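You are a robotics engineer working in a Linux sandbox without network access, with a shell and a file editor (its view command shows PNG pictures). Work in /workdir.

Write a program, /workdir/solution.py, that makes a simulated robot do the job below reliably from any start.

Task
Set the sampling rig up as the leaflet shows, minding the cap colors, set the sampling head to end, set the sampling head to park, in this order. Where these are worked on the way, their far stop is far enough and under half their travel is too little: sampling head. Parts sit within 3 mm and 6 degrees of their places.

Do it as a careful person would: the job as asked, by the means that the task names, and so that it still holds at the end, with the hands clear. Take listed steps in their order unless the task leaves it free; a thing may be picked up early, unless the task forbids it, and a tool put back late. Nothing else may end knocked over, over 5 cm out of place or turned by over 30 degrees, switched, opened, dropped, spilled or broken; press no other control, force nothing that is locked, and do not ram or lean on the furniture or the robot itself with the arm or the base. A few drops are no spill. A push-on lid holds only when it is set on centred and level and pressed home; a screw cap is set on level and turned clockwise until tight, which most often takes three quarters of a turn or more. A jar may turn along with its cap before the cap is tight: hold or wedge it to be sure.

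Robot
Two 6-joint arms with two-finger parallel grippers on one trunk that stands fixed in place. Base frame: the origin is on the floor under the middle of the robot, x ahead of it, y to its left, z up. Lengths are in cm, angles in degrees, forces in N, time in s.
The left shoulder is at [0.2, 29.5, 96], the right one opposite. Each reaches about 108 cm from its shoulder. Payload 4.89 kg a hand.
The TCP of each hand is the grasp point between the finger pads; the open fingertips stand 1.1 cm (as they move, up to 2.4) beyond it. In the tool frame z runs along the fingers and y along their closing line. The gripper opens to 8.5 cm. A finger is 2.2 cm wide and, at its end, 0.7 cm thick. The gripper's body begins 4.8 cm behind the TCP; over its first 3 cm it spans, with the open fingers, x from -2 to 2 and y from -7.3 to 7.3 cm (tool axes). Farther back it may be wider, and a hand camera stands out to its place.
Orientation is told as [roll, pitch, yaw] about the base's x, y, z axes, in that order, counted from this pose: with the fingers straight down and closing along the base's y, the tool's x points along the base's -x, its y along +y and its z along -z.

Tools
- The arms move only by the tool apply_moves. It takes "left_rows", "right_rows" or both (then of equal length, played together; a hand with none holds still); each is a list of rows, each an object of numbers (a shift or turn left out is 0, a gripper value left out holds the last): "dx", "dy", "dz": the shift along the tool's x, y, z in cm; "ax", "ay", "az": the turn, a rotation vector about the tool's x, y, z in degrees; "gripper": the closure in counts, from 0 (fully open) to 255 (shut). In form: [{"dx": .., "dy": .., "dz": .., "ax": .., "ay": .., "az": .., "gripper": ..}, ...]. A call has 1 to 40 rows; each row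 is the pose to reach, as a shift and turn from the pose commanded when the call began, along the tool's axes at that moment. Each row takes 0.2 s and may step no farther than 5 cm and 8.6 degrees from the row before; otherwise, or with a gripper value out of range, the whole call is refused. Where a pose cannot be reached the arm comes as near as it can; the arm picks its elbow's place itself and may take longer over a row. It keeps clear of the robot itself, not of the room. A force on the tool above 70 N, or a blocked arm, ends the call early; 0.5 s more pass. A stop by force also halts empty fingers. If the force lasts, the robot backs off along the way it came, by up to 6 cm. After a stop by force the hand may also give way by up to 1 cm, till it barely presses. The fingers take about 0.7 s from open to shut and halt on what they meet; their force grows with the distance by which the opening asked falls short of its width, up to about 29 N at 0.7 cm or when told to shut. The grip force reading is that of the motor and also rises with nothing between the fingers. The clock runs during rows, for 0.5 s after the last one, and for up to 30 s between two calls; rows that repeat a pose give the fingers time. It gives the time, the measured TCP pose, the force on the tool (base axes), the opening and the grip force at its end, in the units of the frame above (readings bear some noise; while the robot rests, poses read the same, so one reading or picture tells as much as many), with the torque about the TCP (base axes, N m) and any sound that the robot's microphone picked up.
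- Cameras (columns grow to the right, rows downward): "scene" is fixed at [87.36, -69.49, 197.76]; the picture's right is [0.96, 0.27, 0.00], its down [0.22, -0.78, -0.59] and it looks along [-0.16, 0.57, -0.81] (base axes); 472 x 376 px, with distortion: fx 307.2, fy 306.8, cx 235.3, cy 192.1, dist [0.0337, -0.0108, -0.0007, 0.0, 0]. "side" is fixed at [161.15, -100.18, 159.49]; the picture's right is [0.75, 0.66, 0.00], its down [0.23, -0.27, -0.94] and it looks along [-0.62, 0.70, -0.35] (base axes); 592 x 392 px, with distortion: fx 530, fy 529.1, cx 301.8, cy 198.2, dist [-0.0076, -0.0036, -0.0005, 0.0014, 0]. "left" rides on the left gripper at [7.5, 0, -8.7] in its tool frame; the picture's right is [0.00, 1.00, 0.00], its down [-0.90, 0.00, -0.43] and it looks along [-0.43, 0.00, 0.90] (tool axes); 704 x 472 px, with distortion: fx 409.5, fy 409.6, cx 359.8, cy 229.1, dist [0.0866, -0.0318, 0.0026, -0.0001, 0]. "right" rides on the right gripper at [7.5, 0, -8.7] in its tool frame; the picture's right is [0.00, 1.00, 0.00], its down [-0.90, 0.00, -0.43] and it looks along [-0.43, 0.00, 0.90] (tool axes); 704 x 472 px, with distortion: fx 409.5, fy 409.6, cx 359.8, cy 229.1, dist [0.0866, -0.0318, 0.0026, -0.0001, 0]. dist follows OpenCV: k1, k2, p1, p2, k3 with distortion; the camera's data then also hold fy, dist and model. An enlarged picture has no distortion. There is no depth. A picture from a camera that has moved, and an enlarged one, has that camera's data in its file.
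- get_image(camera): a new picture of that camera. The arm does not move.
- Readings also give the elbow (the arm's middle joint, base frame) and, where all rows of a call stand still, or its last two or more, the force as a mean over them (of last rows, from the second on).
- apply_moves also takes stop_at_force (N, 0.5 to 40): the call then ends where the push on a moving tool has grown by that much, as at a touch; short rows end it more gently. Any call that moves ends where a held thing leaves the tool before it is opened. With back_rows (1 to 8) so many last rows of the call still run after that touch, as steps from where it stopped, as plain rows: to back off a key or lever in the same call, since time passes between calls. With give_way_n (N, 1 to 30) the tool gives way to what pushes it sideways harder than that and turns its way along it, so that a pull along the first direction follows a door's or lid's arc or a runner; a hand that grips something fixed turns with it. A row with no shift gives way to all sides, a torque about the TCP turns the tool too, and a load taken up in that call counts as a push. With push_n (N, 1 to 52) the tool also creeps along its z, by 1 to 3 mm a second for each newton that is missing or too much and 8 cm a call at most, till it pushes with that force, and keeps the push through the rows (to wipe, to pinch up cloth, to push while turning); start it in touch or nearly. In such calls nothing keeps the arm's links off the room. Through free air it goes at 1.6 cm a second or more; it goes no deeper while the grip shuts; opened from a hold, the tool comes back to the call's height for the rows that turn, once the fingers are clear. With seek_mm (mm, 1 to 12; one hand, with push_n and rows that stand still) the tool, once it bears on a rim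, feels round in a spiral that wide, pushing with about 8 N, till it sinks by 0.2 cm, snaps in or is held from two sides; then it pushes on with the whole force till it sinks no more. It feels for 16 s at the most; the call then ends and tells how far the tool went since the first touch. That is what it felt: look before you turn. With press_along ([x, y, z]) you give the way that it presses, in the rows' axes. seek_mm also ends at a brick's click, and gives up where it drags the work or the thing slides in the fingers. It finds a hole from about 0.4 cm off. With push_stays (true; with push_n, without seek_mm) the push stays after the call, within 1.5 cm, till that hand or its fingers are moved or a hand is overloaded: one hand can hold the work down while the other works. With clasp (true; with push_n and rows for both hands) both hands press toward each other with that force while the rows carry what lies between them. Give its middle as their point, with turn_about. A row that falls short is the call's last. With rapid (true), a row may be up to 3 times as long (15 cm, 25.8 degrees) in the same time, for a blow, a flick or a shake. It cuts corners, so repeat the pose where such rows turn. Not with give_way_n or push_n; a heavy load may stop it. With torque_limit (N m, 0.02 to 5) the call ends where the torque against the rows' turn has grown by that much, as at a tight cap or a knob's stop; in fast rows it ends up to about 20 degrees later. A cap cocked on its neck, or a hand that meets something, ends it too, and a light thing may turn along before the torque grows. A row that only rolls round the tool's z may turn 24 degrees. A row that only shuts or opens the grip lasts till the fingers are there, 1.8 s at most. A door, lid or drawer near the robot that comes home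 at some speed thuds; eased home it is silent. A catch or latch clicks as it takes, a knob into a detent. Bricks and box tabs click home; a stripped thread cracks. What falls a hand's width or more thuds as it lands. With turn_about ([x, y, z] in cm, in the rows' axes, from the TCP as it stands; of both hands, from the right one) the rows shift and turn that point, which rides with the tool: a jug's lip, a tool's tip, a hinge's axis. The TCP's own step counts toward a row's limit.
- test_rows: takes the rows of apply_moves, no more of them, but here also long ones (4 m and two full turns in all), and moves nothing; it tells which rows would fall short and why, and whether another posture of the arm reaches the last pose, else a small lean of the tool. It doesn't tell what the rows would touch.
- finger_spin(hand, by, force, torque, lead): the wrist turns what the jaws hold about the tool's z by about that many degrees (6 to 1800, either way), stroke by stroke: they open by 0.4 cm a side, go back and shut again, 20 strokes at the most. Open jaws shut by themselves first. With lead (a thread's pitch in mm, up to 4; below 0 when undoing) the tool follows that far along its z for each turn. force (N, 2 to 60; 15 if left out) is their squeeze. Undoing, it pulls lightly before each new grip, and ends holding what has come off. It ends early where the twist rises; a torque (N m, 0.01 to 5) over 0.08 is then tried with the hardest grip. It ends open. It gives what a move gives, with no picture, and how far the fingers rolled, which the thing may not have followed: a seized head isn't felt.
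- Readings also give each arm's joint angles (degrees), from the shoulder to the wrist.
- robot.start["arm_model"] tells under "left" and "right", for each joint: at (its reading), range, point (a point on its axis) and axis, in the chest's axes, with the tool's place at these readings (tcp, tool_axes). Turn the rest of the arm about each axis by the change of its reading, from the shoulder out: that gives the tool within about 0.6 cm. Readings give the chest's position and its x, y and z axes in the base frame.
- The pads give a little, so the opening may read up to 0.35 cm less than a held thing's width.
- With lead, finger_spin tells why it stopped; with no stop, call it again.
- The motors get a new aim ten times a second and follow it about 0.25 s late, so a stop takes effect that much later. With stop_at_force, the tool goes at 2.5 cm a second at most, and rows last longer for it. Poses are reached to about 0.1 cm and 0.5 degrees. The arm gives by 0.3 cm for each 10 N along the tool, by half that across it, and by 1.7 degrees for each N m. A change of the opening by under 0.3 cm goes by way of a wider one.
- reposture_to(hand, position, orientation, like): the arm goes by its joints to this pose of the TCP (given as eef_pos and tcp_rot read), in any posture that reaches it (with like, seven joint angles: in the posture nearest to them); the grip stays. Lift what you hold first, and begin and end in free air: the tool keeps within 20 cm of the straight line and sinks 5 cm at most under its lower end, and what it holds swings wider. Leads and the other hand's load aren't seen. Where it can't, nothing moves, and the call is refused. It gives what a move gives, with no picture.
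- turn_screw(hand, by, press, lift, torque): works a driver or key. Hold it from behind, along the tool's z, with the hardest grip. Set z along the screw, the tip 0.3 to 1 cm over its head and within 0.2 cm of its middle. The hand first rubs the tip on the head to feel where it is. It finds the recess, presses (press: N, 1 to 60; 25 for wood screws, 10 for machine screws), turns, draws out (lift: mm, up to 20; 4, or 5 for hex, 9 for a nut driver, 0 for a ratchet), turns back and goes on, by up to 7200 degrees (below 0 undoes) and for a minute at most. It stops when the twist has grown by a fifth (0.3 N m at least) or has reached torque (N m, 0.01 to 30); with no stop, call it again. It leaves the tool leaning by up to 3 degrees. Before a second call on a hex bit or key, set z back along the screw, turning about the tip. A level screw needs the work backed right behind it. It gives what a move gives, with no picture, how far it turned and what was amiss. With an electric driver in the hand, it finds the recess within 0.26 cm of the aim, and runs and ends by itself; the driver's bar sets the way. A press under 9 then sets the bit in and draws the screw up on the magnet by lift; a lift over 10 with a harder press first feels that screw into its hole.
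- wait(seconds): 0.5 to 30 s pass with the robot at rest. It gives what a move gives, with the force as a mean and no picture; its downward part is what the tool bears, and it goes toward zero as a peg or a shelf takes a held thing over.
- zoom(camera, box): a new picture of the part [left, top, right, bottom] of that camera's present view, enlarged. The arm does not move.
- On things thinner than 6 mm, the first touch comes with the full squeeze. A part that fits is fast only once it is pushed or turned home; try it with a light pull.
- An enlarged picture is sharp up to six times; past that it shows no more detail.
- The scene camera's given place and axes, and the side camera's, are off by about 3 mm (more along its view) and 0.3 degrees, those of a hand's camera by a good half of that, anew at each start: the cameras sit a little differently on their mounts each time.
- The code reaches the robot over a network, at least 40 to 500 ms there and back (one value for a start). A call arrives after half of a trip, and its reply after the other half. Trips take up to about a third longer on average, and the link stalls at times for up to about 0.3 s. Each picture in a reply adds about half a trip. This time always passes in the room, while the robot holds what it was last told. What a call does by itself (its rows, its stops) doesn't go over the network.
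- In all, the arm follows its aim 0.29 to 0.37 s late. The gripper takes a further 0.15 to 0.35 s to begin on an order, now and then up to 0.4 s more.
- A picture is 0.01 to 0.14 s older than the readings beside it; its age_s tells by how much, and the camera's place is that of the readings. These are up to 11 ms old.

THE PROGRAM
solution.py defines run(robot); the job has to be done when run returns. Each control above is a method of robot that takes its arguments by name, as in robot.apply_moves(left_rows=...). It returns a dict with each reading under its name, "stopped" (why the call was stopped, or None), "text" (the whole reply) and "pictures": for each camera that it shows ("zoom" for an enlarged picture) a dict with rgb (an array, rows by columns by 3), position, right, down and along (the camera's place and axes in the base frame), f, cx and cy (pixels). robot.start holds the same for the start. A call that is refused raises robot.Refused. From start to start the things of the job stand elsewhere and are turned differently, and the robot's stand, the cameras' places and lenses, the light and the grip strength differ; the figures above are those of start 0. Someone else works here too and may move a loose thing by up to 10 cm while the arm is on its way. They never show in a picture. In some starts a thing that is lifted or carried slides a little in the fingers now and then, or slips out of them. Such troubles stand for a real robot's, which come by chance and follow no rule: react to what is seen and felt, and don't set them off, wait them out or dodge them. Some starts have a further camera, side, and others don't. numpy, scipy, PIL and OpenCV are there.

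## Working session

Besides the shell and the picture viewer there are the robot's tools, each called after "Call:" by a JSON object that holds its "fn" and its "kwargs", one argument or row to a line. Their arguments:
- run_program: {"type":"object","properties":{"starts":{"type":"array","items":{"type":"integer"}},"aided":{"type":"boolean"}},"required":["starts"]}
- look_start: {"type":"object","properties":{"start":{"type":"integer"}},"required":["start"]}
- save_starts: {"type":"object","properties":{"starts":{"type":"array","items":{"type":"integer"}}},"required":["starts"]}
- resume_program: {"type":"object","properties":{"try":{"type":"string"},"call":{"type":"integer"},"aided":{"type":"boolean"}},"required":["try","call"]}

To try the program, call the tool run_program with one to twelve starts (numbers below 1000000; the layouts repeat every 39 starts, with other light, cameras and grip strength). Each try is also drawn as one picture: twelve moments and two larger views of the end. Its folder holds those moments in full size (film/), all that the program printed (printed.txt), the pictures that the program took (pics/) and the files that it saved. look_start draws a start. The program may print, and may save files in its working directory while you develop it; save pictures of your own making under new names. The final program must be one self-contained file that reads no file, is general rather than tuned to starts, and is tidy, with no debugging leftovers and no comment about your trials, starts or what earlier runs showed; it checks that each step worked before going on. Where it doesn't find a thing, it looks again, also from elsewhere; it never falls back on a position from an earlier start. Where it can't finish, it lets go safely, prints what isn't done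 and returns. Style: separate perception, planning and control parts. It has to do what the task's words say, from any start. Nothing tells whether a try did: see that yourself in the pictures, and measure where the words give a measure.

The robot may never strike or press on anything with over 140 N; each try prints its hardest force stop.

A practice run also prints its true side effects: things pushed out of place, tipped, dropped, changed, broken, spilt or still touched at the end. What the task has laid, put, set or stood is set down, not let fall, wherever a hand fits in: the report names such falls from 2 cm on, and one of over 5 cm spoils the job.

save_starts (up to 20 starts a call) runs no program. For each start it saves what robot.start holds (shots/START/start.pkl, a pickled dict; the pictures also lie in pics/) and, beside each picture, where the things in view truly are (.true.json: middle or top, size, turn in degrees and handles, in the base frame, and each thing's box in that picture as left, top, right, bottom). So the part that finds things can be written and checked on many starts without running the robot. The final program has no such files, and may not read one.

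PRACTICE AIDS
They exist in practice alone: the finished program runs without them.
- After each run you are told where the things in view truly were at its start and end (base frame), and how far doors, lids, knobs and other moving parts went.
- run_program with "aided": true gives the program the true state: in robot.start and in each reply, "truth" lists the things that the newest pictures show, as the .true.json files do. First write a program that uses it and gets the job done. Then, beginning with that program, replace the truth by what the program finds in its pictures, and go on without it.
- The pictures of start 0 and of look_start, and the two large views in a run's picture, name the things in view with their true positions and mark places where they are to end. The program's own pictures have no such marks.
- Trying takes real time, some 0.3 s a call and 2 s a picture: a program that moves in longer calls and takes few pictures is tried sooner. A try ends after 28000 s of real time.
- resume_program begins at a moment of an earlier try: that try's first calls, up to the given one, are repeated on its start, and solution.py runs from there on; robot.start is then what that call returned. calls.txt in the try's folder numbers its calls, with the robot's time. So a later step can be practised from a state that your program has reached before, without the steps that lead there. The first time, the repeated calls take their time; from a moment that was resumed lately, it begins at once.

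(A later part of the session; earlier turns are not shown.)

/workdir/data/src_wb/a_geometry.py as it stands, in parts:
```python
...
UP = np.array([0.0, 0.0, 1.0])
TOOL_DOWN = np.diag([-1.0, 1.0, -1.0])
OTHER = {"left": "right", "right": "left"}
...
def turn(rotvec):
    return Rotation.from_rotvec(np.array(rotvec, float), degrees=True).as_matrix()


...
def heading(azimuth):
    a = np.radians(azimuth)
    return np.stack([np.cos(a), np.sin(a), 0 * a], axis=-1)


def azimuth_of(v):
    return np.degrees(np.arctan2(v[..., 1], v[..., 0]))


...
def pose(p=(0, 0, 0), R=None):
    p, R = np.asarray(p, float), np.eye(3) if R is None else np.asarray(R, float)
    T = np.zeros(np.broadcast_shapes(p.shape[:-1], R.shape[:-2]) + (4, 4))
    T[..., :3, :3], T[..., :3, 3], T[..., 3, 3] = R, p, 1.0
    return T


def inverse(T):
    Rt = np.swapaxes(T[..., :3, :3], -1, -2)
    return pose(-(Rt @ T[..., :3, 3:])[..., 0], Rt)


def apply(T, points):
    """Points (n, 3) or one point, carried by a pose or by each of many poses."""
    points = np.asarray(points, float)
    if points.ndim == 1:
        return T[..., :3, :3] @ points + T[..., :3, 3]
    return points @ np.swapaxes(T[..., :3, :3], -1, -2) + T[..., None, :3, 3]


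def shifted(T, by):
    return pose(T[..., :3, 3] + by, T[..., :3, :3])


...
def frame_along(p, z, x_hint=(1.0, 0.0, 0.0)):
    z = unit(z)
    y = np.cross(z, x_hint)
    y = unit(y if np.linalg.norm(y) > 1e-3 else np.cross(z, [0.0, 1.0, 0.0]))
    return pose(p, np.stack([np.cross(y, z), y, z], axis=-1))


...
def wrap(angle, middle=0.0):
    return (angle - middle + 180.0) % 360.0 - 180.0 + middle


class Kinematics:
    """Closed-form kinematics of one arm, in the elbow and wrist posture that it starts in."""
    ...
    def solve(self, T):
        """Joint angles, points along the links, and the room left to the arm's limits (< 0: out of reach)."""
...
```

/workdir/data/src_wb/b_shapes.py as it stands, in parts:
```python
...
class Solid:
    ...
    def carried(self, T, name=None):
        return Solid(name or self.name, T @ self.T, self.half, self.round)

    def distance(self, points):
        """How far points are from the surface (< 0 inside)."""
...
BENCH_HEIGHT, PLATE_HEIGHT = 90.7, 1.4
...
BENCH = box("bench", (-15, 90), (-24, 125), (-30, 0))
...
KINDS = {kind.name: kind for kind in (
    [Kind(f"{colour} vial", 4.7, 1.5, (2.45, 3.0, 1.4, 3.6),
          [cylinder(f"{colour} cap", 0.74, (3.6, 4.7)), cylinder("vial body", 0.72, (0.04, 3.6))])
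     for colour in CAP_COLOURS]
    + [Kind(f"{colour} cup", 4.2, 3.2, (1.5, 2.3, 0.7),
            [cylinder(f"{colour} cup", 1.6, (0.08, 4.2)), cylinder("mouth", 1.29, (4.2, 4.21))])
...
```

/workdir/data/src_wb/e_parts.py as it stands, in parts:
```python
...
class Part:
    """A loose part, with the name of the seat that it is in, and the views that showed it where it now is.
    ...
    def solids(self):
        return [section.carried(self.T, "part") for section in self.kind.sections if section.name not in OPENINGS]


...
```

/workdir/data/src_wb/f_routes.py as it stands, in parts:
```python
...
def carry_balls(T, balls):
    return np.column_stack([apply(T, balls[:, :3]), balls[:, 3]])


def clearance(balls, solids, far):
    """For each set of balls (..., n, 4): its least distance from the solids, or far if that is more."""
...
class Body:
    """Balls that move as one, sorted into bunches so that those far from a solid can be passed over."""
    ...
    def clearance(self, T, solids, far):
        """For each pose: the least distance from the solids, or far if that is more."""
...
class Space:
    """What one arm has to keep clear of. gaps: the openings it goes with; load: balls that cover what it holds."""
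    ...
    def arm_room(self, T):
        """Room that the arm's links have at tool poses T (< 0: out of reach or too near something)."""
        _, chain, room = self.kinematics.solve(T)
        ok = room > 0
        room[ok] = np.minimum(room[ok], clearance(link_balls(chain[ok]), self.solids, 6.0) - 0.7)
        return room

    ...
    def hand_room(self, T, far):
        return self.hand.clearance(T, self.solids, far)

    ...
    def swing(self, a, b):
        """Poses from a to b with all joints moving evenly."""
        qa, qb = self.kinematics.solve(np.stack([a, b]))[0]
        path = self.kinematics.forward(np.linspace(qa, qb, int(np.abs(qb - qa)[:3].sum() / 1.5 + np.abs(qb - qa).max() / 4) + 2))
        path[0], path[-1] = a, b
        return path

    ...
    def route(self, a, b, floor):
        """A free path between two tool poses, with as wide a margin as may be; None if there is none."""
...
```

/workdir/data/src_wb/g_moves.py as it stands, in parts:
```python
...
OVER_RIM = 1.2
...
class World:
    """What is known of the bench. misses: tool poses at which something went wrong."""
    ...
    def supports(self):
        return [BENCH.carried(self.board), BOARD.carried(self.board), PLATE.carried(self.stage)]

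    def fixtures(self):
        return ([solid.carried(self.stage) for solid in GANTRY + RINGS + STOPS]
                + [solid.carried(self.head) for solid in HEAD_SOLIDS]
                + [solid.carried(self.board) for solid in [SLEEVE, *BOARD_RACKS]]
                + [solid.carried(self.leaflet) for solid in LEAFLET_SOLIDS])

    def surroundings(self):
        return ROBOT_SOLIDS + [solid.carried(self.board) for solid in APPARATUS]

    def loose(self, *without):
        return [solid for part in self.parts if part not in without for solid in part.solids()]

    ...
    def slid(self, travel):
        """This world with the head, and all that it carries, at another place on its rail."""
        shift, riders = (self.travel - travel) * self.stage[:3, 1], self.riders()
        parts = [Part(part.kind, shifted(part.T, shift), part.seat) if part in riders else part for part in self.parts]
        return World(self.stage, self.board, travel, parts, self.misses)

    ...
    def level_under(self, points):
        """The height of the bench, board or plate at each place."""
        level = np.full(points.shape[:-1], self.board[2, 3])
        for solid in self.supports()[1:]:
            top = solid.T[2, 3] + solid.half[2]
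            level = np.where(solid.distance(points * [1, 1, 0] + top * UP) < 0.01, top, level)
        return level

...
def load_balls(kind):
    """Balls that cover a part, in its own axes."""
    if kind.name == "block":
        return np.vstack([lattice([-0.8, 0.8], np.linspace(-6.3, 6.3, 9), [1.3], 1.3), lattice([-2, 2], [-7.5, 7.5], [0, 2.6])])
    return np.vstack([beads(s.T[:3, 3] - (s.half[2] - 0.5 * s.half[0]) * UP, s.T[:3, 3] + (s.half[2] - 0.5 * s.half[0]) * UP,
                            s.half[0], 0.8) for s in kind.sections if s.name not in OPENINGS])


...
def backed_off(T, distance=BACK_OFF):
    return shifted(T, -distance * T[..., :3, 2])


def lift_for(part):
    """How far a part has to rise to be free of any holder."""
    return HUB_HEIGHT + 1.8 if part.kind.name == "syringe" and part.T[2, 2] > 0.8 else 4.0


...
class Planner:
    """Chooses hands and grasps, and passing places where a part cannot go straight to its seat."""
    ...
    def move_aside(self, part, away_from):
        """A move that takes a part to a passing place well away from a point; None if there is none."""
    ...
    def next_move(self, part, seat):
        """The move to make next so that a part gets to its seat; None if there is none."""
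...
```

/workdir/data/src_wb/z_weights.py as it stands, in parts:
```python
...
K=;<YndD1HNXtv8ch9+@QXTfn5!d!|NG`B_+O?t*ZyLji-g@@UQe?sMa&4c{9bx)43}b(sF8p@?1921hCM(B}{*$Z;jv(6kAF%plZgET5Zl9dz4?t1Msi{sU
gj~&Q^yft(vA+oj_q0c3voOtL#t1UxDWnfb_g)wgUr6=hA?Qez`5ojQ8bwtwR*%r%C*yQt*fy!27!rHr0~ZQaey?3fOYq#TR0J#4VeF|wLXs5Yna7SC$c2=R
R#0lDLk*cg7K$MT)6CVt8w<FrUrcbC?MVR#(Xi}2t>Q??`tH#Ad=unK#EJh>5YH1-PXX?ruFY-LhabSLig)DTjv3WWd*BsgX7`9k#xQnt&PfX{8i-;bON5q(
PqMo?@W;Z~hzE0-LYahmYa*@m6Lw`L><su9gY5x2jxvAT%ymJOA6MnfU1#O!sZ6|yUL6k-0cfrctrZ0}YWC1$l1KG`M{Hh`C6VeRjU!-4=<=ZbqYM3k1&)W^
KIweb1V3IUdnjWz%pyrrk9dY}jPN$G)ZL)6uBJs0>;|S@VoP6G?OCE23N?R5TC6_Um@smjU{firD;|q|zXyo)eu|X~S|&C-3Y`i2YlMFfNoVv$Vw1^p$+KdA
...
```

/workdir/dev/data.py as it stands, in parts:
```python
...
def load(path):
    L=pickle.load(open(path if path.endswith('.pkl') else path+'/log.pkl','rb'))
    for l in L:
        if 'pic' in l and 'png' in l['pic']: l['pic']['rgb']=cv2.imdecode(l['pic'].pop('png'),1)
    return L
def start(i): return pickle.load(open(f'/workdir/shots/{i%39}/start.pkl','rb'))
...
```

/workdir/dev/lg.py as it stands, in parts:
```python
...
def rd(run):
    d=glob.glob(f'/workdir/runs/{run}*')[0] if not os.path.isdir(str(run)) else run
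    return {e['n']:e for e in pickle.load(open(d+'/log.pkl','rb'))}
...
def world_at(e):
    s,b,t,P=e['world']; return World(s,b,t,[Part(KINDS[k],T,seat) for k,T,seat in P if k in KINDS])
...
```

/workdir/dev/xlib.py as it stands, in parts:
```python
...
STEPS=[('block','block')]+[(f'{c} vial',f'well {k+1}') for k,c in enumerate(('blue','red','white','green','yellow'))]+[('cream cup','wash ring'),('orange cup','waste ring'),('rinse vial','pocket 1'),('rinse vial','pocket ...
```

```bash
cd /workdir; cat src/i_scout.py; sed -n 95,221p src/b_shapes.py
```

```text
from h_arm import *  # build: drop

# =====================================================================================
# Control: taking the pictures that keep the world up to date
# =====================================================================================

SEARCH_ORDER = ["block", "syringe", "rinse vial", "rinse vial", "orange cup", "cream cup"] + [f"{c} vial" for c in CAP_COLOURS]
SEARCH_AREA = box("area", (-15, 24), (-24, 60), (0, 14))
SURVEYS = ([(1, -13, 36, 5), (1, -13, 36, 32), (1, 2, 36, 28), (1, 2, 36, 5), (-7, 24, 36, 5), (-7, 24, 36, 30)],
           [(x, y, 27, tilt) for x, y in ((-6, -15), (8, -15), (8, 4), (-6, 4), (-6, 22), (-6, 40)) for tilt in (12, 38)],
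           [(x, y, 32, tilt) for x, y in ((4, 50), (4, 34), (4, 18), (16, 4), (16, -14), (0, -6)) for tilt in (20, 45)])


class Scout:
    """Finds the rig and the parts, and looks again wherever something has changed."""

    def __init__(self, cell):
        self.cell = cell
        self.lost_at, self.likely = [], []

    @property
    def world(self):
        return self.cell.world

    def face(self, points, distance, tilt, earlier=(), sides=None, without=(), axis=UP):
        """Brings a hand's camera to face the points. Tells whether that could be done."""
        cell, occluders, options = self.cell, self.world.occluders(*without), []
        for side in sides or cell.usable:
            arm = cell.arms[side]
            found = viewpoints(cell.space(arm), arm.aim, points, occluders, distance, tilt, axis, earlier)
            options += [(cost + 1.5 * (arm is not cell.arm), side, T) for cost, T in found]
        return cell.go_to_any(option[1:] for option in sorted(options, key=lambda option: option[0]))

    def find_rig(self):
        """Finds the stage and the board from above, from further places if need be."""
        views = []
        for looks in ({"left": (5, 45), "right": (5, -30)}, {"right": (-12, 20, -50), "left": (-15, 25, 60)}):
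            for side, azimuths in looks.items():
                eye = np.array([38.0 + len(views) // 4 * 6, 18.0 if side == "left" else -22.0, 142.0])
                for azimuth in azimuths:
                    target = 72 * heading(azimuth) + BENCH_HEIGHT * UP
                    sight = target - eye
                    T = tool_poses_facing(target, [np.linalg.norm(sight)], [angle_between(sight, -UP)], [azimuth_of(sight)])[0]
                    if self.cell.go_to_any([(side, T)]):
                        views.append(self.cell.arm.picture())
            stage = find_stage(views)
            board = None if stage is None else find_board(views, stage)
            if board is not None:
                self.cell.world = World(stage, board)
                return views
        raise Trouble("the stage and the parts board were not found")

    def calibrate(self, overview):
        """Fits the stage and the mounts of both hand cameras to close views of the stage."""
        cell, world, views = self.cell, self.world, []
        world.parts = [Part(UNSURVEYED, world.board)]
        for side in sorted(cell.arms, key=lambda side: cell.arms[side] is not cell.arm):
            own = []
            for y, distance, tilt in ((-6, 38, 10), (-8, 25, 8), (-3, 27, 45), (-9, 27, 45), (2, 24, 25)):
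                if self.face(apply(world.stage, lattice([-6, 2], [y - 6, y + 6], [0.5])[:, :3]), distance, tilt, own, [side], world.parts):
                    own.append(cell.arm.picture())
            views += own
            if len(own) < 3:
                cell.usable.remove(side)
        fit = fit_stage(views + overview, world.stage, (0.6, 0.3, 0.15, 0.1), {side: np.zeros(6) for side in cell.arms})
        if fit.features < 15 or not cell.usable:
            raise Trouble("the stage could not be made out closely")
        for side, error in fit.mounts.items():
            cell.arms[side].mount_error = error
        world.stage = fit.T
        world.board = fit_board(views + overview, shifted(world.board, (fit.T[2, 3] - PLATE_HEIGHT - world.board[2, 3]) * UP), (0.4, 0.2))

    def read_leaflet(self, panel):
        """The colours in a panel of the leaflet, from the PARK side on."""
        cell, leaflet = self.cell, self.world.leaflet
        target, options = apply(leaflet, panel.middle), []
        tools = tool_poses_facing(target, [30, 36, 44, 52], [60, 50, 40], azimuth_of(leaflet[:3, 0]) + np.arange(-45, 46, 15))
        for side in cell.usable:
            space = cell.space(cell.arms[side])
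            for T in tools[(space.arm_room(tools) > 0.5) & (space.hand_room(tools, 4.0) > 3)]:
                sight = (T @ CAMERA_MOUNT)[:3, 3] - target
                options.append((np.linalg.norm(sight) + 0.5 * angle_between(sight, leaflet[:3, 2]), side, T))
        failures = Counter()
        for _ in range(8):
            options.sort(key=lambda option: option[0] + 8 * failures[option[1]])
            best, options = options[:6], options[6:]
            if cell.go_to_any(option[1:] for option in best):
                colours = read_panel(cell.arm.picture(target, 22), leaflet, panel)
                if colours:
                    return colours
                failures[cell.arm.side] += 1
        raise Trouble("the leaflet could not be read")

    def find_head(self):
        """Measures where the head is on its rail."""
        world, views = self.world, []
        for distance, tilt in ((24, 15), (24, 40), (40, 10), (40, 35), (50, 20)):
            if self.face(apply(world.head, KNOB.corners()[40::8] + 0.1 * UP), distance, tilt, views):
                views.append(self.cell.arm.picture())
            travel = fit_head(views, world.stage) if len(views) > 1 else None
            if travel is not None:
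                self.note_travel(0.0 if travel < 0.08 else min(travel, HEAD_TRAVEL))
                return
        raise Trouble("the head's knob was not found")

    def note_travel(self, travel):
        shift = (self.world.travel - travel) * self.world.stage[:3, 1]
        for part in self.world.riders() if travel != self.world.travel else ():
            part.T, part.views = shifted(part.T, shift), []
        self.world.travel = travel

    def picture(self, focus):
        """A labelled picture from where the working hand is. Parts that it shows to be gone are given up as lost."""
        view, carried = label(self.cell.arm.picture(), focus), self.cell.carried()
        for part in list(self.world.parts):
            if part.kind is UNSURVEYED or part is carried:
                continue
            match, area, share = compare(part.kind, part.T, view, self.world.occluders(part))
            if area < 0.7 * part.kind.width**2 or view.scale_at(part.middle) < 9:
                continue
            if match > 0.4:
                part.views = sorted([view, *part.views], key=lambda v: -v.scale_at(part.middle))[:5]
            elif match < 0.1 and share > 0.8 and shows_well(view, part.middle) and not part.faint:
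                self.lose(part)
        return view

    def lose(self, part):
        if part in self.world.parts:
            self.world.parts.remove(part)
            self.lost_at.append(part.middle)
            self.likely.append(part)

    def missing(self):
        names = list(SEARCH_ORDER)
        for part in self.world.parts:
            if part.kind is not UNSURVEYED:
                names.remove(part.kind.name)
        return names

    def search(self, views, region):
        """Looks through some views for the missing parts."""
        world = self.world
        ballot, before = Ballot(views, region, world.surroundings()), len(world.parts)
        for name in self.missing():
            known = [part for part in world.parts if part.kind is not UNSURVEYED]
            likely = [part.T for part in self.likely if part.kind.name == name][-2:]
            likely += [world.sleeve().T, world.seat("hole").T] * (name == "syringe")
            occluders = world.occluders(*set(world.parts) - set(known))
            part = find_part(KINDS[name], ballot, occluders, world.board[2, 3], known, likely)
            if part:
                world.parts.append(part)
        found, world.parts = world.parts[before:], [part for part in world.parts if part.kind is not UNSURVEYED]
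        for part in found:
            self.refit(part, part.views)
            part.faint = any(lost.kind is part.kind and np.linalg.norm(lost.middle - part.middle) < 0.5 for lost in self.likely)

    def search_around(self, place):
        views, bench = [], self.world.board[2, 3]
        for tilt in (5, 32, 32):
            if self.face(place + circle(4, 0.5, count=6), 32, tilt, views):
                views.append(self.picture(place))
        self.search(views, box("area", (-20, 20), (-20, 20), (0, max(place[2] + 8 - bench, 14))).carried(pose([*place[:2], bench])))

    def survey(self, looks, earlier):
        """Takes pictures of places on the bench, never twice quite alike, and searches them."""
        world, views = self.world, []
        for x, y, distance, tilt in looks + CHANCE.uniform(-1, 1, np.shape(looks)) * [1.5, 1.5, 1, 4]:
            place = apply(world.board, [x, y, 2.0])
            unseen = [part for part in world.parts if part.kind is UNSURVEYED]
            if self.face(place + circle(7, 0, count=8), distance, tilt, (earlier + views)[-6:], without=unseen):
                views.append(self.picture(place))
        self.search(views, SEARCH_AREA.carried(world.board))
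        return views

    def find_missing(self):
        """Looks where parts were lost, and then all over the bench, till it has every part."""
        for _ in range(len(SEARCH_ORDER)):
            if self.lost_at and self.missing():
                self.search_around(self.lost_at.pop())
        views = []
        for looks in SURVEYS:
            if self.missing():
                views = self.survey(looks, views)
        self.lost_at = []

    def refit(self, part, views, level=None):
        """Fits a part to views anew, level if it seems to stand or lie on what is under it. Returns its worst match."""
        kind, occluders = part.kind, self.world.occluders(part)
        if level is None:
            level = self.world.sleeve().T[2, 3] if kind.name == "syringe" else self.world.level_under(part.middle)
        part.T = fit_anew(kind, part.T, views, occluders, level)
        return min(agreement(kind, part.T, [view], occluders)[0] or 1.0 for view in views)

    def look_into(self, cup):
        """Pictures of both ends of a cup that lies on its side."""
        views = []
        for T in (cup.T, end_for_end(cup.kind, cup.T)):
            if self.face(apply(T, circle(0.75, cup.kind.height, count=4)), 22, 35, without=[cup], axis=T[:3, 2]):
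                views.append(self.picture(cup.middle))
        return views

    def study(self, part):
        """Measures a part and its neighbours from close by, from further sides if need be. Tells whether it was there."""
        kind, before, views = part.kind, part.T, []
        body = kind.sections[0].carried(before)
        points = np.vstack([body.corners()[::4 if body.round else 1], [part.middle] * 4])
        for tilts in ((12, 42), (26,), (8,)):
            part.T = before
            for tilt in tilts:
                if self.face(points, 26 if kind.name == "block" else 21, tilt, views, without=[part]):
                    views.append(self.picture(part.middle))
                if part not in self.world.parts:
                    return False
            for other in self.world.parts:
                if other is not part and not other.seat and other.views and np.linalg.norm(other.middle - part.middle) < 12:
                    self.refit(other, other.views)
            if len(views) > 1:
                part.views = sorted(views, key=lambda view: -compare(kind, before, view, self.world.occluders(part))[0])[:2]
            if part.views and self.refit(part, part.views) > 0.55:
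                if kind.is_cup and abs(part.T[2, 2]) < 0.7:
                    ends = self.look_into(part)
                    part.T = right_way_round(kind, part.T, part.T, ends + views, self.world.occluders(part))
                return part in self.world.parts
        self.lose(part)
        return False

    def confirm(self, part):
        """One more look from where the hand is. Tells whether all is still as it was measured."""
        before, count = part.T, len(self.world.parts)
        view = self.picture(part.middle)
        if len(self.world.parts) < count:
            return False
        if self.refit(part, [view] + [v for v in part.views if v is not view][:2]) < 0.55:
            self.lose(part)
            return False
        shift, twist = part.middle - apply(before, part.kind.middle), turn_of(part.T[:3, :3] @ before[:3, :3].T)
        return np.linalg.norm(shift) < 0.3 and np.linalg.norm(twist) < 9

    def look_in_hand(self):
        """Measures how the part in hand is held."""
        (part, held), tool = self.cell.load, self.cell.arm.T
        expected = tool @ held
        view = self.picture(apply(expected, part.kind.middle))
        self.cell.load = part, inverse(tool) @ fit_held(part.kind, expected, tool, view)

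    def inspect(self, parts):
        """Looks at seated parts from two sides or more; any that does not sit properly counts as loose again."""
        views, unclear = [], parts

        def clear_views(part):
            looks = ((view, *compare(part.kind, part.T, view, self.world.occluders(part))) for view in views)
            return [view for view, match, area, _ in looks if match > 0.5 and area > 0.4 * part.kind.width**2]

        for tilt in (15, 42, 30, 50):
            points = np.array([apply(part.T, share * part.kind.height * UP) for part in unclear for share in (0.8, 1)])
            if self.face(points, 22 + 0.5 * np.ptp(points, axis=0).max(), tilt, views, without=parts):
                views.append(self.picture(points.mean(axis=0)))
            unclear = [part for part in parts if part in self.world.parts and len(clear_views(part)) < 2]
            if not unclear:
                break
        if len(views) < 2 and unclear:
            raise Trouble("the seated parts could not be looked over")
        for part in parts:
            if part in self.world.parts:
                name, part.seat, part.views = part.seat, None, views if part in unclear else clear_views(part)
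                if not self.count_in(part, self.world.seat(name)) and self.refit(part, views) < 0.45:
                    self.lose(part)

    def count_in(self, part, seat):
        """Gives a part a seat if it is measured there, or if its views match it there about as well as anywhere."""
        if np.linalg.norm(part.middle - apply(seat.T, part.kind.middle)) > 2.5:
            return False
        occluders = self.world.occluders(part)
        self.refit(part, part.views, seat.T[2, 3])
        at_seat, as_fitted = (agreement(part.kind, T, part.views, occluders)[0] for T in (seat.T, part.T))
        if at_seat > 0.5 and (sits_in(part, seat) or at_seat > as_fitted - 0.07):
            part.seat, part.T = seat.name, seat.T
        return part.seat is not None
def pad_balls(gap):
    return lattice(np.linspace(-PAD_HALF, PAD_HALF, 3), [-gap / 2, gap / 2], fingertip(gap) - np.array([0, 0.9, 1.8, 2.8]))


HAND_BODY = np.vstack([
    beads((0, -0.8, -6.7), (0, 0.8, -6.7), 2.0, 0.8), beads((0, -2.6, -8.5), (0, 2.6, -8.5), 2.0, 1.3),
    np.column_stack([circle(3.0, -10.7, count=12), np.full(12, 0.9)]), beads((0, 0, -12.3), (0, 0, -19), 4.0, 2.3),
    lattice([-4.9, -3.7], [-1.0, 1.0], [-8.9, -10.3, -11.7], 0.9),
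    beads((3.7, 0, -12.5), (7, 0, -11), 0.8, 1.2), lattice([8.15], [-0.5, 0.5], [-10.1], 2.2)])
LINK_RADII = (7.0, 6.5, 5.8, 5.5, 5.5, 3.9)


def link_balls(chain):
    """Balls along the arm's links, for the chains of Kinematics.solve."""
    out = []
    for k, (radius, count) in enumerate(zip(LINK_RADII, (8, 3, 9, 4, 4, 3))):
        share = np.linspace(0.15 if k == 0 else 0, 1.3 if k in (3, 4) else 1, count)[:, None]
        centres = chain[..., k, None, :] * (1 - share) + chain[..., k + 1, None, :] * share
        out.append(np.concatenate([centres, np.full(centres.shape[:-1] + (1,), radius)], axis=-1))
    return np.concatenate(out, axis=-2)


ROBOT_SOLIDS = [cylinder("robot", 4, (70, 150), (-3, 0)), box("robot", (-12, 8), (-14, 14), (148, 170)),
                box("robot", (-12, 17), (-54, 54), (60, 81))]


def waiting_arm(side):
    """The solids of the parked arm on the left (side 1) or on the right (side -1)."""
    return [cylinder("robot", 7, (85, 146), (18, 35 * side)), cylinder("robot", 12, (124, 146), (18, 35 * side)),
            box("robot", (-2, 18), (25 * side, 41 * side), (130, 146)), box("robot", (0, 36), (45 * side, 82 * side), (130, 166))]


# --- The stage: origin in the middle of the plate's top, x toward the gantry, y toward PARK ---

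BENCH_HEIGHT, PLATE_HEIGHT = 90.7, 1.4
BLOCK_SEAT = (-4.0, -11.8)
CUP_SEATS = {"wash": (-4.0, 5.0), "waste": (-4.0, 0.2)}
LABELS = {"park": (3.5, 16.2), "end": (3.5, -16.2)}
RING_RADIUS, RING_HEIGHT, STOP_HEIGHT = 2.05, 0.92, 0.88
RINGS = [cylinder("ring", RING_RADIUS, (0, RING_HEIGHT), seat) for seat in CUP_SEATS.values()]
STOPS = [solid.carried(pose([*BLOCK_SEAT, 0], turn([0, 0, half_turn])))
         for half_turn in (0, 180)
         for solid in (box("stop", (2.07, 2.75), (5.2, 6.8), (0, STOP_HEIGHT)),
                       box("stop", (2.07, 2.75), (-6.8, -5.2), (0, STOP_HEIGHT)),
                       box("stop", (-1.2, 1.2), (7.57, 8.25), (0, STOP_HEIGHT)))]
LABEL_HALF = (1.0, 2.5)
PLATE = box("plate", (-10, 10), (-23, 23), (-PLATE_HEIGHT, 0))
GANTRY = [box("gantry", (6.6, 9.1), (-22.5, 22.5), (13.6, 16.2))] + [
    solid for s in (-1, 1) for solid in (box("gantry", (7, 9.1), (20.4 * s, 22.6 * s), (0, 16.2)),
                                         box("gantry", (5.2, 10), (19.8 * s, 23 * s), (0, 0.7)))]

# --- The head: origin in the middle of its top, axes as the stage's ---

HEAD_PARK, HEAD_TRAVEL, HEAD_HEIGHT = 16.2, 32.4, 16.05
HEAD_BODY = box("head", (-5.45, 5.0), (-4.7, 4.7), (-3.0, 0))
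KNOB = cylinder("knob", 1.0, (1.35, 3.65), (8.0, 0))
HEAD_SOLIDS = [HEAD_BODY, box("head", (5.0, 10.5), (-2.9, 2.9), (-2.6, 0.6)), KNOB]
POCKETS = ((1.25, 2.8), (1.25, -2.8))
POCKET_DEPTH = 2.45
SYRINGE_HOLE = (-4.0, 0.0)

# --- The parts board: origin under its middle on the bench, y toward the stage ---

BOARD = box("board", (-10, 10), (-11.5, 11.5), (0, 0.6))
SLEEVE = cylinder("sleeve", 1.1, (0.6, 10.6), (6.6, -8.8))
BOARD_RACKS = [box("rack", (-3.05, 0), (-6.6, 10.8), (0.6, 1.9)), box("rack", (4.45, 8.7), (1.25, 10.7), (0.6, 1.9)),
               cylinder("rack", 1.95, (0.6, 1.2), (6.6, -2.4)), cylinder("rack", 1.95, (0.6, 1.2), (-6.6, -8.9))]
BENCH = box("bench", (-15, 90), (-24, 125), (-30, 0))
WORK_TOP = box("work top", (-12.8, 17.3), (-21, 58), (-1, 20))
APPARATUS = [box("apparatus", (22, 90), (5, 125), (0, 14)), box("apparatus", (27, 90), (55, 125), (0, 120))]
PLUG = box("plug", (12.8, 15), (-15, -10.5), (0, 0.65))

# --- The leaflet: origin in the middle of its foot, x up the page, y to its left, z out of it ---

LEAFLET_BY_BOARD = pose([-6.8, 83.2, 0], turn([0, -60, 0]))
LEAFLET_SOLIDS = [box("leaflet", (0, 30.6), (-21.2, 21.2), (-0.6, 0)),
                  box("leaflet", (0, 26), (-21.2, 21.2), (-12, 0))]


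# --- The parts: origin in the middle of the foot, z up ---


@dataclass
class Kind:
    """grip_heights: where the pads may end, best first.

    sections: the part's convex pieces and its openings (flat discs), each named by its class in the label maps.
    """
    name: str
    height: float
    width: float
    grip_heights: tuple
    sections: list

    @property
    def middle(self):
        return self.height / 2 * UP

    @property
    def is_cup(self):
        return self.name.endswith("cup")


CAP_COLOURS = ("red", "yellow", "green", "blue", "white")
WELL_PITCH, WELL_DEPTH = 2.9, 2.0
WELLS = [(0.0, WELL_PITCH * k) for k in (2, 1, 0, -1, -2)]
HUB_HEIGHT = 9.8
KINDS = {kind.name: kind for kind in (
    [Kind(f"{colour} vial", 4.7, 1.5, (2.45, 3.0, 1.4, 3.6),
          [cylinder(f"{colour} cap", 0.74, (3.6, 4.7)), cylinder("vial body", 0.72, (0.04, 3.6))])
     for colour in CAP_COLOURS]
    + [Kind(f"{colour} cup", 4.2, 3.2, (1.5, 2.3, 0.7),
            [cylinder(f"{colour} cup", 1.6, (0.08, 4.2)), cylinder("mouth", 1.29, (4.2, 4.21))])
       for colour in ("cream", "orange")]
    + [Kind("rinse vial", 6.2, 2.8, (3.1, 4.1, 1.8, 4.9),
            [cylinder("black cap", 1.38, (4.9, 6.2)), cylinder("rinse body", 1.36, (0.05, 4.9))]),
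       Kind("block", 2.6, 4.0, (0.6, 1.1, 1.6),
            [box("block", (-2, 2), (-7.5, 7.5), (0, 2.6))] + [cylinder("well", 0.9, (2.6, 2.61), well) for well in WELLS]),
       Kind("syringe", 12.7, 2.2, (10.15,),
            [cylinder("hub", 1.1, (HUB_HEIGHT, 11.4)), cylinder("plunger", 0.58, (12.4, 12.7)),
             cylinder("barrel", 0.5, (3.9, HUB_HEIGHT)), cylinder("needle", 0.1, (0, 3.9))])])}
UNSURVEYED = Kind("whatever stands on and around the board", 0, 0, (), [
    box("parts", (-15, 20), (-24, 14), (0, 7)), box("parts", (-15, -9), (14, 45), (0, 6.5)), cylinder("parts", 1.2, (0, 14), (6.6, -8.8))])
KNOB_KIND, KNOB_FOOT = Kind("knob", 2.3, 2.2, (0.2, 0.8), []), pose([8.0, 0, 1.35])
CLASSES = (["nothing"] + [f"{colour} cap" for colour in CAP_COLOURS]
           + ["vial body", "black cap", "rinse body", "cream cup", "orange cup", "mouth", "block", "well",
              "hub", "plunger", "barrel", "needle", "plug"])
```

```bash
cd /workdir; sed -n 1,181p src/a_geometry.py | sed -n 100,181p; ls shots | head -50 | tr '\n' ' '; ls dev; cat data/train8.log
```

```text
    return np.degrees(np.arctan2(dot(np.cross(a, b), axis), dot(a, b) - dot(a, axis) * dot(b, axis)))


def wrap(angle, middle=0.0):
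    return (angle - middle + 180.0) % 360.0 - 180.0 + middle


class Kinematics:
    """Closed-form kinematics of one arm, in the elbow and wrist posture that it starts in."""

    def __init__(self, start, side):
        model = start["arm_model"][side]
        joints = [i for i, (low, high) in enumerate(model["range"]) if high > low]
        chest = pose(start["chest position"], np.array(start["chest axes"], float).T)
        points = apply(chest, np.array(model["point"], float)[joints])
        axes = unit(np.array(model["axis"], float)[joints] @ chest[:3, :3].T)
        tool = chest @ pose(model["tcp"], np.array(model["tool_axes"], float).T)
        self.joints = joints
        self.at = np.array(model["at"], float)[joints]
        self.range = np.array(model["range"], float)[joints]
        self.base = np.array([points[0, 0], points[0, 1], points[1, 2]])
        self.hand = dot(tool[:3, 3] - points[4], tool[:3, 2])
        wrist = tool[:3, 3] - self.hand * tool[:3, 2]
        across = np.cross(UP, unit(np.cross(axes[1], UP)))
        across *= np.sign(dot(np.cross(across, UP), wrist - self.base))
        self.offset = dot(wrist - self.base, across)
        self.link_offsets = dot(points[1:4] - self.base, across)
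        flat = points[1:4] - np.outer(self.link_offsets, across)
        self.upper, self.fore = np.linalg.norm(np.diff(flat, axis=0), axis=1)
        stub = np.cross(tool[:3, 2], across)
        self.stub = dot(wrist - flat[2], unit(stub))
        self.signs = np.sign([axes[0, 2], *dot(axes[1:4], across), dot(axes[4], stub), dot(axes[5], tool[:3, 2])])
        self.zero = self._solve(tool)[0]

    def _solve(self, T):
        z = T[..., :3, 2]
        wrist = T[..., :3, 3] - self.hand * z
        d = wrist - self.base
        pan = azimuth_of(d) - np.degrees(np.arcsin(np.clip(self.offset / np.hypot(d[..., 0], d[..., 1]), -1, 1)))
        out, across = heading(pan), heading(pan + 90)
        stub = unit(np.cross(z, across))
        knuckle = wrist - self.stub * stub
        r, h = dot(knuckle - self.base, out), knuckle[..., 2] - self.base[2]
        span = np.hypot(r, h)
        bend = np.arccos(np.clip((span**2 - self.upper**2 - self.fore**2) / (2 * self.upper * self.fore), -1, 1))
        lift = np.arctan2(r, h) - np.arctan2(self.fore * np.sin(bend), self.upper + self.fore * np.cos(bend))
        pitch = signed_angle(UP, stub, across) - np.degrees(lift + bend)
        raw = np.stack([pan, np.degrees(lift), np.degrees(bend), pitch,
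                        signed_angle(across, z, stub), signed_angle(stub, T[..., :3, 0], z)], axis=-1)
        elbow = self.base + self.upper * (np.sin(lift)[..., None] * out + np.cos(lift)[..., None] * UP)
        forearm_end = knuckle - (self.offset - self.link_offsets[2]) * across
        chain = np.stack([self.base + self.link_offsets[0] * across, elbow + self.link_offsets[0] * across,
                          elbow + self.link_offsets[2] * across, forearm_end, knuckle, wrist,
                          T[..., :3, 3] - 14.0 * z], axis=-2)
        return raw, chain, np.minimum(self.upper + self.fore - span - 0.7, np.hypot(d[..., 0], d[..., 1]) - 24)

    def solve(self, T):
        """Joint angles, points along the links, and the room left to the arm's limits (< 0: out of reach)."""
        raw, chain, spare = self._solve(T)
        q = wrap(self.at + self.signs * (raw - self.zero), self.range.mean(axis=1))
        to_limit = np.minimum(q - self.range[:, 0], self.range[:, 1] - q)
        to_limit[..., 2] = self.range[2, 1] - q[..., 2]
        to_singular = 90 - np.abs(np.abs(raw[..., 4]) - 90)
        room = np.minimum(spare, np.minimum(to_limit.min(axis=-1) - 4, to_singular - 17) / 4)
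        return q, chain, room

    def forward(self, q):
        pan, lift, bend, pitch, swing, roll = np.moveaxis(self.zero + self.signs * (np.asarray(q) - self.at), -1, 0)
        out, across = heading(pan), heading(pan + 90)

        def slope(angle):
            return np.sin(np.radians(angle))[..., None] * out + np.cos(np.radians(angle))[..., None] * UP

        def swung(v, axis, angle):
            return np.cos(np.radians(angle))[..., None] * v + np.sin(np.radians(angle))[..., None] * np.cross(axis, v)

        stub = slope(lift + bend + pitch)
        z = swung(across, stub, swing)
        x = swung(stub, z, roll)
        p = (self.base + self.offset * across + self.upper * slope(lift) + self.fore * slope(lift + bend)
             + self.stub * stub + self.hand * z)
        return pose(p, np.stack([x, np.cross(z, x), z], axis=-1))
0 1 10 11 12 13 14 15 16 17 18 19 2 20 21 22 23 24 25 26 27 28 29 3 30 31 32 33 34 35 36 37 38 4 5 5000 5001 5002 5003 5004 5005 5006 5007 5008 5009 5010 5011 5012 5013 5014 __pycache__
build.py
chk30.py
collect.py
data.py
ed.py
ends.py
endstate.py
fitstage.py
gt.py
label.py
label2.py
lg.py
lib0.py
old_solution.py
order.py
ov.py
p1.py
p2.py
p3.py
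p4.py
p5.py
p6.py
pack.py
plot.py
prep.py
q1.py
q10.py
q11.py
q12.py
q13.py
q14.py
q2.py
q3.py
q4.py
q5.py
q6.py
q7.py
q8.py
q9.py
r1.py
rect.py
show.py
shuffle.py
spy.py
t1.py
t2.py
t3.py
t4.py
t5.py
t6.py
t7.py
t8.py
t9.py
tilted.py
tr.sh
train.py
w1.py
w2.py
w3.py
w4.py
x1.py
x2.py
xlib.py
```

```bash
cd /workdir; cat > dev/y1.py <<'E'
from lg import *
import time
from k_job import *
L=rd('030_start1184'); e=[e for e in L.values() if 'pic' in e][-1]
st=pickle.load(open(f'shots/{1184%39}/start.pkl','rb')); K=Kinematics(st,e['side']); w=world_at(e); T=e['tool']
print(e['n'],e['side'],T, K.solve(T)[0],K.solve(T)[2], K.range)
sp=Space(K,w.solids(),(e['gap'],)); print('room',sp.arm_room(T[None]),sp.hand_room(T[None],6.))
o=55; P=pose(K.base*[1,1,0]+38*heading(o)+134*UP,turn(o*UP)@TOOL_DOWN); print(K.solve(P)[0])
for h in (0,2,4,8,12,16,24): print(h,K.solve(shifted(T,h*UP))[0],K.solve(shifted(T,h*UP))[2],sp.arm_room(shifted(T,h*UP)[None]))
t=time.time(); print(sp.route(T,P,92.1) is None,time.time()-t)
p=sp.swing(T,P); print(sp.arm_room(p),sp.hand_room(p,6.))
E
python3 dev/y1.py; python3 dev/lg.py 030_start1184 m 360-367; cat dev/xlib.py | head -60
```

```text
367 left [[  0.79  -0.45  -0.42  74.23]
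 [ -0.55  -0.82  -0.15  18.82]
 [ -0.28   0.36  -0.89 109.47]
 [  0.     0.     0.     1.  ]] [  4.38  52.82  16.93  45.04  79.3  149.95] 0.1888091424635434 [[-170.  170.]
 [ -95.  112.]
 [   2.  164.]
 [ -66.  273.]
 [-170.  170.]
 [-175.  175.]]
room [0.19] [2.79]
[-75.65 -10.7   69.27  58.57  90.   -20.64]
0 [  4.38  52.82  16.93  45.04  79.3  149.95] 0.1888091424635434 [0.19]
2 [  4.38  59.72  -0.    35.01  79.3  149.95] -0.801318684107241 [-0.8]
4 [  4.38  58.52  -0.    33.81  79.3  149.95] -1.8279102705315722 [-1.83]
8 [  4.38  56.22  -0.    31.51  79.3  149.95] -3.9851524806136895 [-3.99]
12 [  4.38  54.04  -0.    29.33  79.3  149.95] -6.272497896083618 [-6.27]
16 [  4.38  51.97  -0.    27.26  79.3  149.95] -8.679992261777155 [-8.68]
24 [  4.38  48.16  -0.    23.45  79.3  149.95] -13.818371527444523 [-13.82]
True 1.9246852397918701
[0.19 0.22 0.25 0.29 0.32 0.35 0.39 0.42 0.46 0.5  0.53 0.57 0.61 0.65 0.68 0.72 0.76 0.8  0.85 0.89 0.93 0.97 1.02 1.06 1.1  1.15 1.2  1.24 1.29 1.34 1.38 1.43 1.48 1.53 1.58 1.63 1.68 1.73 1.79
 1.84 1.89 1.95 2.   2.05 2.11 2.17 2.22 2.28 2.34 2.4  2.45 2.51 2.57 2.63 2.69 2.76 2.82 2.88 2.94 3.01 3.07 3.14 3.2  3.27 3.33 3.4  3.47 3.53 3.6  3.67 3.74 3.81 3.88 3.95 4.02 4.1  4.17 4.24
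 4.32 4.39 4.46 4.54 4.62 4.69 4.77 4.85 4.92 5.   5.08 5.16 5.24 5.3  5.3  5.3  5.3  5.3  5.3  5.3  5.3  5.3  5.3  5.3  5.3  5.3  5.3  5.3  5.3  5.3  5.3  5.3  5.3  5.3  5.3  5.3  5.3  5.3  5.3
 5.3  5.3  5.3  5.3  5.3  5.3  5.3  5.3  5.3  5.3  5.3  5.3  5.3  5.3  5.3  5.3  5.3  5.3  5.3  5.3  5.3  5.3  5.3  5.3  5.3  5.3  5.3  5.3  5.3  5.3  5.3  5.3  5.3  5.3  5.3  5.3  5.3  5.3  5.3
 5.3  5.3  5.3  5.3  5.3  5.3  5.3  5.3  5.3  5.3  5.3  5.3  5.3  5.3  5.3  5.3  5.3  5.3  5.3 ] [ 2.79  2.37  1.98  1.54  1.17  0.71  0.4   0.28  0.09 -0.08 -0.3  -0.76 -1.17 -1.6  -1.8  -2.1  -1.9  -1.71 -1.52 -1.33 -1.18 -1.34 -1.3  -1.33 -1.31 -1.14 -1.3  -1.32 -1.28 -1.34 -1.16 -0.97 -0.77
 -0.57 -0.37 -0.29 -0.27 -0.28 -0.1   0.12  0.35  0.58  0.81  1.05  1.29  1.54  1.79  2.05  2.31  2.57  2.83  3.1   3.38  3.66  3.94  4.22  4.51  4.8   5.1   5.4   5.7   6.    6.    6.    6.    6.
  6.    6.    6.    6.    6.    6.    6.    6.    6.    6.    6.    6.    6.    6.    6.    6.    6.    6.    6.    6.    6.    6.    6.    6.    6.    6.    6.    6.    6.    6.    6.    6.    6.
  6.    6.    6.    6.    6.    6.    6.    6.    6.    6.    6.    6.    6.    6.    6.    6.    6.    6.    6.    6.    6.    6.    6.    6.    6.    6.    6.    6.    6.    6.    6.    6.    6.
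  6.    6.    6.    6.    6.    6.    6.    6.    6.    6.    6.    6.    6.    6.    6.    6.    6.    6.    6.    6.    6.    6.    6.    6.    6.    6.    6.    6.    6.    6.    6.    6.    6.
  6.    6.    6.    6.    6.    6.    6.    6.    6.    6.  ]
360 apply_moves l 27 {} 975.4 [69.13, 19.75, 117.57] [-5.8, 8.5, 9.3] F [-0.2, 0.5, 1.6] [0.0, 0.01, -0.02] g 3.55 0.1  
361 apply_moves l 7 {} 977.6 [68.36, 18.82, 116.52] [-8.1, 4.0, -26.3] F [0.9, 0.5, -0.1] [0.0, 0.02, 0.01] g 3.55 0.1  
362 pic shuffle
363 apply_moves l 32 {} 985.8 [71.68, 20.72, 111.41] [23.5, -11.6, 129.3] F [-0.3, -0.2, 0.1] [-0.02, 0.0, -0.03] g 3.55 0.0  
364 apply_moves l 7 {} 987.9 [71.97, 20.89, 110.94] [22.2, -14.5, 140.0] F [-0.4, 0.0, 0.0] [-0.03, -0.03, 0.0] g 3.55 0.0  
365 apply_moves l 7 {'stop_at_force': 10.0} 990.1 [72.52, 20.51, 110.54] [21.7, -16.1, 144.8] F [-0.2, 0.9, -0.3] [-0.02, -0.01, 0.0] g 3.55 0.0  
366 apply_moves l 6 {} 992.1 [74.23, 18.82, 109.47] [21.7, -16.1, 144.8] F [-0.4, 0.6, -0.5] [0.0, -0.01, 0.0] g 3.55 0.0  
367 pic shuffle
import sys,os,glob,pickle; sys.path[:0]=['/workdir/src','/workdir/dev']
from k_job import *
import k_job
def layout_of(robot):
    me=np.r_[robot.start['left_eef_pos'],robot.start['right_eef_pos']]
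    tr={t['name']:t['centre'] for t in robot.start['truth']}
    c=np.array(next(v for k,v in tr.items() if 'stage' in k))
    R={int(f.split('start')[1].split('.')[0])%39:f[:-6] for f in glob.glob('/workdir/data/*.parts')}
    def d(i):
        cal=pickle.load(open(R[i]+'.cal','rb')); P=pickle.load(open(R[i]+'.parts','rb'))
        A=np.array([t['centre'] for t in robot.start['truth']])
        return np.linalg.norm(cal['true_stage'][:2,3]-c[:2])+sum(min(np.linalg.norm(A-apply(T,KINDS[k].middle),axis=1).min(),2) for k,T in P)
    i=min(R,key=d)
    cal=pickle.load(open(R[i]+'.cal','rb')); P=pickle.load(open(R[i]+'.parts','rb'))
    e=cal['stage'][:3,3]-cal['true_stage'][:3,3]
    return i,World(shifted(cal['stage'],-e*[.6,.6,1]),cal['true_board'],0.,[Part(KINDS[k],shifted(T,-e*[.6,.6,1])) for k,T in P])
STEPS=[('block','block')]+[(f'{c} vial',f'well {k+1}') for k,c in enumerate(('blue','red','white','green','yellow'))]+[('cream cup','wash ring'),('orange cup','waste ring'),('rinse vial','pocket 1'),('rinse vial','pocket 2'),('syringe','hole')]
```

```bash
cd /workdir; cat dev/ed.py; cat > dev/y2.py <<'E'
"""Offline: the part of a random step lies at a random place; can the planner get it to its seat?"""
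from lg import *
import time
from k_job import *
from xlib import STEPS
R={int(f.split('start')[1].split('.')[0])%39:f[:-6] for f in glob.glob('/workdir/data/*.parts')}
def case(seed):
    rng=np.random.default_rng(seed); i=int(rng.choice(sorted(R)))
    cal=pickle.load(open(R[i]+'.cal','rb')); P=pickle.load(open(R[i]+'.parts','rb')); e=(cal['stage'][:3,3]-cal['true_stage'][:3,3])*[.6,.6,1]
    w=World(shifted(cal['stage'],-e),cal['true_board'],0.,[Part(KINDS[k],shifted(T,-e)) for k,T in P])
    st=pickle.load(open(f'/workdir/shots/{i}/start.pkl','rb')); K={s:Kinematics(st,s) for s in OTHER}
    k=int(rng.integers(1,10))
    for name,seat in STEPS[:k]:
        p=next(p for p in w.parts if p.kind.name==name and not p.seat); p.T,p.seat=w.seat(seat).T,seat
    name,seat=STEPS[k]; p=next(p for p in w.parts if p.kind.name==name and not p.seat); a,b=p.middle,w.seat(seat).T[:3,3]
    while True:
        spot=a+(b-a)*rng.choice([rng.uniform(0,1),1,0],p=[.6,.3,.1])+rng.normal(0,4.5,3); axis=heading(rng.uniform(0,360))
        spot[2]=w.level_under(spot); ends=spot+np.outer([-1,1],axis)*p.kind.height/2
        if np.ptp(w.level_under(ends))>0 or BENCH.carried(w.board).distance(ends*[1,1,0]+85*UP).max()>0: continue
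        p.T=frame_along(spot+p.kind.width/2*UP-axis*p.kind.height/2,axis)
        if Body(load_balls(p.kind)).clearance(p.T[None],w.fixtures()+w.loose(p)+w.surroundings(),1.)[0]>0 and Body(load_balls(p.kind)).clearance(shifted(p.T,.1*UP)[None],w.supports(),1.)[0]>0: break
    return i,w,K,p,seat
def parked(k):
    o=55*np.sign(k.base[1]); return pose(k.base*[1,1,0]+38*heading(o)+134*UP,turn(o*UP)@TOOL_DOWN)
def play(w,K,m):
    k=K[m.side]; fl=BENCH_HEIGHT+PLATE_HEIGHT; extra=lambda r:[r] if Space.route.__code__.co_argcount>4 else []
    r=Space(k,w.solids(),(m.opening,)).route(parked(k),backed_off(m.pick),fl,*extra(parked(k)[None]))
    if r is None: return 'no way in'
    held=inverse(m.pick)@m.part.T
    r=Space(k,w.solids(m.part),(m.part.kind.width,),carry_balls(held,load_balls(m.part.kind))).route(shifted(m.pick,lift_for(m.part)*UP),shifted(m.place,(m.seat.depth+OVER_RIM)*UP),fl,*extra(r))
    if r is None: return 'no way out'
    m.part.T,m.part.seat=m.seat.T,m.seat.name
if __name__=='__main__':
  seeds=[n for a in sys.argv[1:] for n in range(int(a.split('-')[0]),int(a.split('-')[-1])+1)]
  for seed in seeds:
    i,w,K,p,seat=case(seed); t=time.time(); at=apply(inverse(w.stage),p.middle)[:2]; yaw=wrap(azimuth_of(p.T[:3,2])-azimuth_of(w.stage[:3,0])); res='too many'; log=[]
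    for _ in range(6):
        m=Planner(K,w).next_move(p,w.seat(seat))
        if m is None and hasattr(Planner,'way_to_free'):
            plan=Planner(K,w).way_to_free(p)
            if plan:
                log.append(('free',plan[0],[o.kind.name for o in plan[1]])); bad=None
                for o in plan[1]:
                    mm=Planner(K,w).move_aside(o,p.middle); bad=bad or (play(w,K,mm) if mm else 'neighbour stuck')
                if bad: res=bad; break
                w2=w.slid(plan[0]); mm=Planner(K,w2).move_aside(p,p.middle); res=(play(w2,K,mm) if mm else 'part stuck') or 'ok'; break
        if m is None: res='no move'; break
        log.append((m.part.kind.name[:3],m.side[0],round(float(m.cost),1))); bad=play(w,K,m)
        if bad: res=bad; break
        if p.seat: res='ok'; break
    print(seed,res,'|',i,p.kind.name,at.round(1),round(yaw),log,round(time.time()-t),flush=True)
E
cat data/train8.log
```

```text
def sub(f,a,b,n=1):
    f='/workdir/'+f; s=open(f).read(); assert a in s,(f,a); open(f,'w').write(s.replace(a,b,n))
def between(f,a,b,new):
    f='/workdir/'+f; s=open(f).read(); i=s.index(a); j=s.index(b,i) if b else len(s); open(f,'w').write(s[:i]+new+s[j:])
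84179 weights
50 4 0.1598
```

```bash
cd /workdir; timeout 570 python3 dev/y2.py 0-119 > data/y2_base.txt 2>&1; grep -vc xxx data/y2_base.txt; grep -v ' ok ' data/y2_base.txt; cat data/train8.log
```

```text
120
4 no move | 28 rinse vial [ 2.3 14.5] 155 [] 0
5 no move | 26 rinse vial [ 4.5 10. ] 147 [] 0
10 no way out | 30 rinse vial [ 2.5 12.3] -112 [('rin', 'l', 4.6)] 6
12 no move | 23 white vial [  0.5 -11.9] 39 [] 0
20 no move | 34 white vial [  0.2 -12.1] 109 [] 3
28 no move | 25 rinse vial [-1.1 20.3] -45 [] 0
31 no way out | 21 rinse vial [-3.1 16.8] 19 [('rin', 'r', 13.1)] 7
33 no move | 34 green vial [-13.  -30.3] -88 [] 0
35 no move | 4 green vial [ -8.  -15.1] -97 [] 0
36 no move | 14 red vial [-0.5 -2.7] -86 [] 3
38 no move | 9 yellow vial [  2.  -15.5] 98 [] 3
42 no move | 3 orange cup [ 0.2 -8.6] -86 [] 0
44 no move | 26 red vial [  7.8 -16.2] 59 [] 3
61 no move | 16 green vial [ 2.6 -9.7] -84 [] 3
64 no move | 19 rinse vial [ 7.1 -8.2] -50 [] 3
66 no move | 36 rinse vial [-0.6 15.2] -23 [] 3
74 no move | 7 rinse vial [0.2 9.5] 1 [] 0
77 no move | 2 rinse vial [ 2.9 18.9] -15 [] 0
93 no move | 37 rinse vial [ 6.4 15.4] 70 [] 4
96 no move | 32 orange cup [ 6.7 -9.2] -77 [] 4
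97 no move | 5 orange cup [ 0.7 -8.1] -127 [] 0
98 no move | 13 rinse vial [5.7 6.7] 101 [] 0
99 no move | 37 yellow vial [ -0.3 -19.4] -112 [] 0
100 no move | 29 rinse vial [-0.6 20.2] -135 [] 5
101 no move | 12 rinse vial [ 4.6 12. ] -47 [] 0
104 no move | 27 rinse vial [2.3 4.4] -95 [] 5
106 no move | 21 rinse vial [ 5.3 12.8] 141 [] 0
107 no move | 4 cream cup [-0.5 11.9] -30 [] 0
110 no move | 23 rinse vial [ 3.7 -9. ] -107 [] 5
112 no move | 7 red vial [ 17.7 -21.5] -12 [] 0
115 no move | 24 orange cup [  5.9 -16.5] -135 [] 0
117 no move | 5 rinse vial [ 3.3 15.7] -62 [] 0
119 no move | 16 rinse vial [ 0.2 14.1] -157 [] 0
84179 weights
50 4 0.1598
500 52 0.2225
1000 113 0.2301
1500 180 0.2275
```

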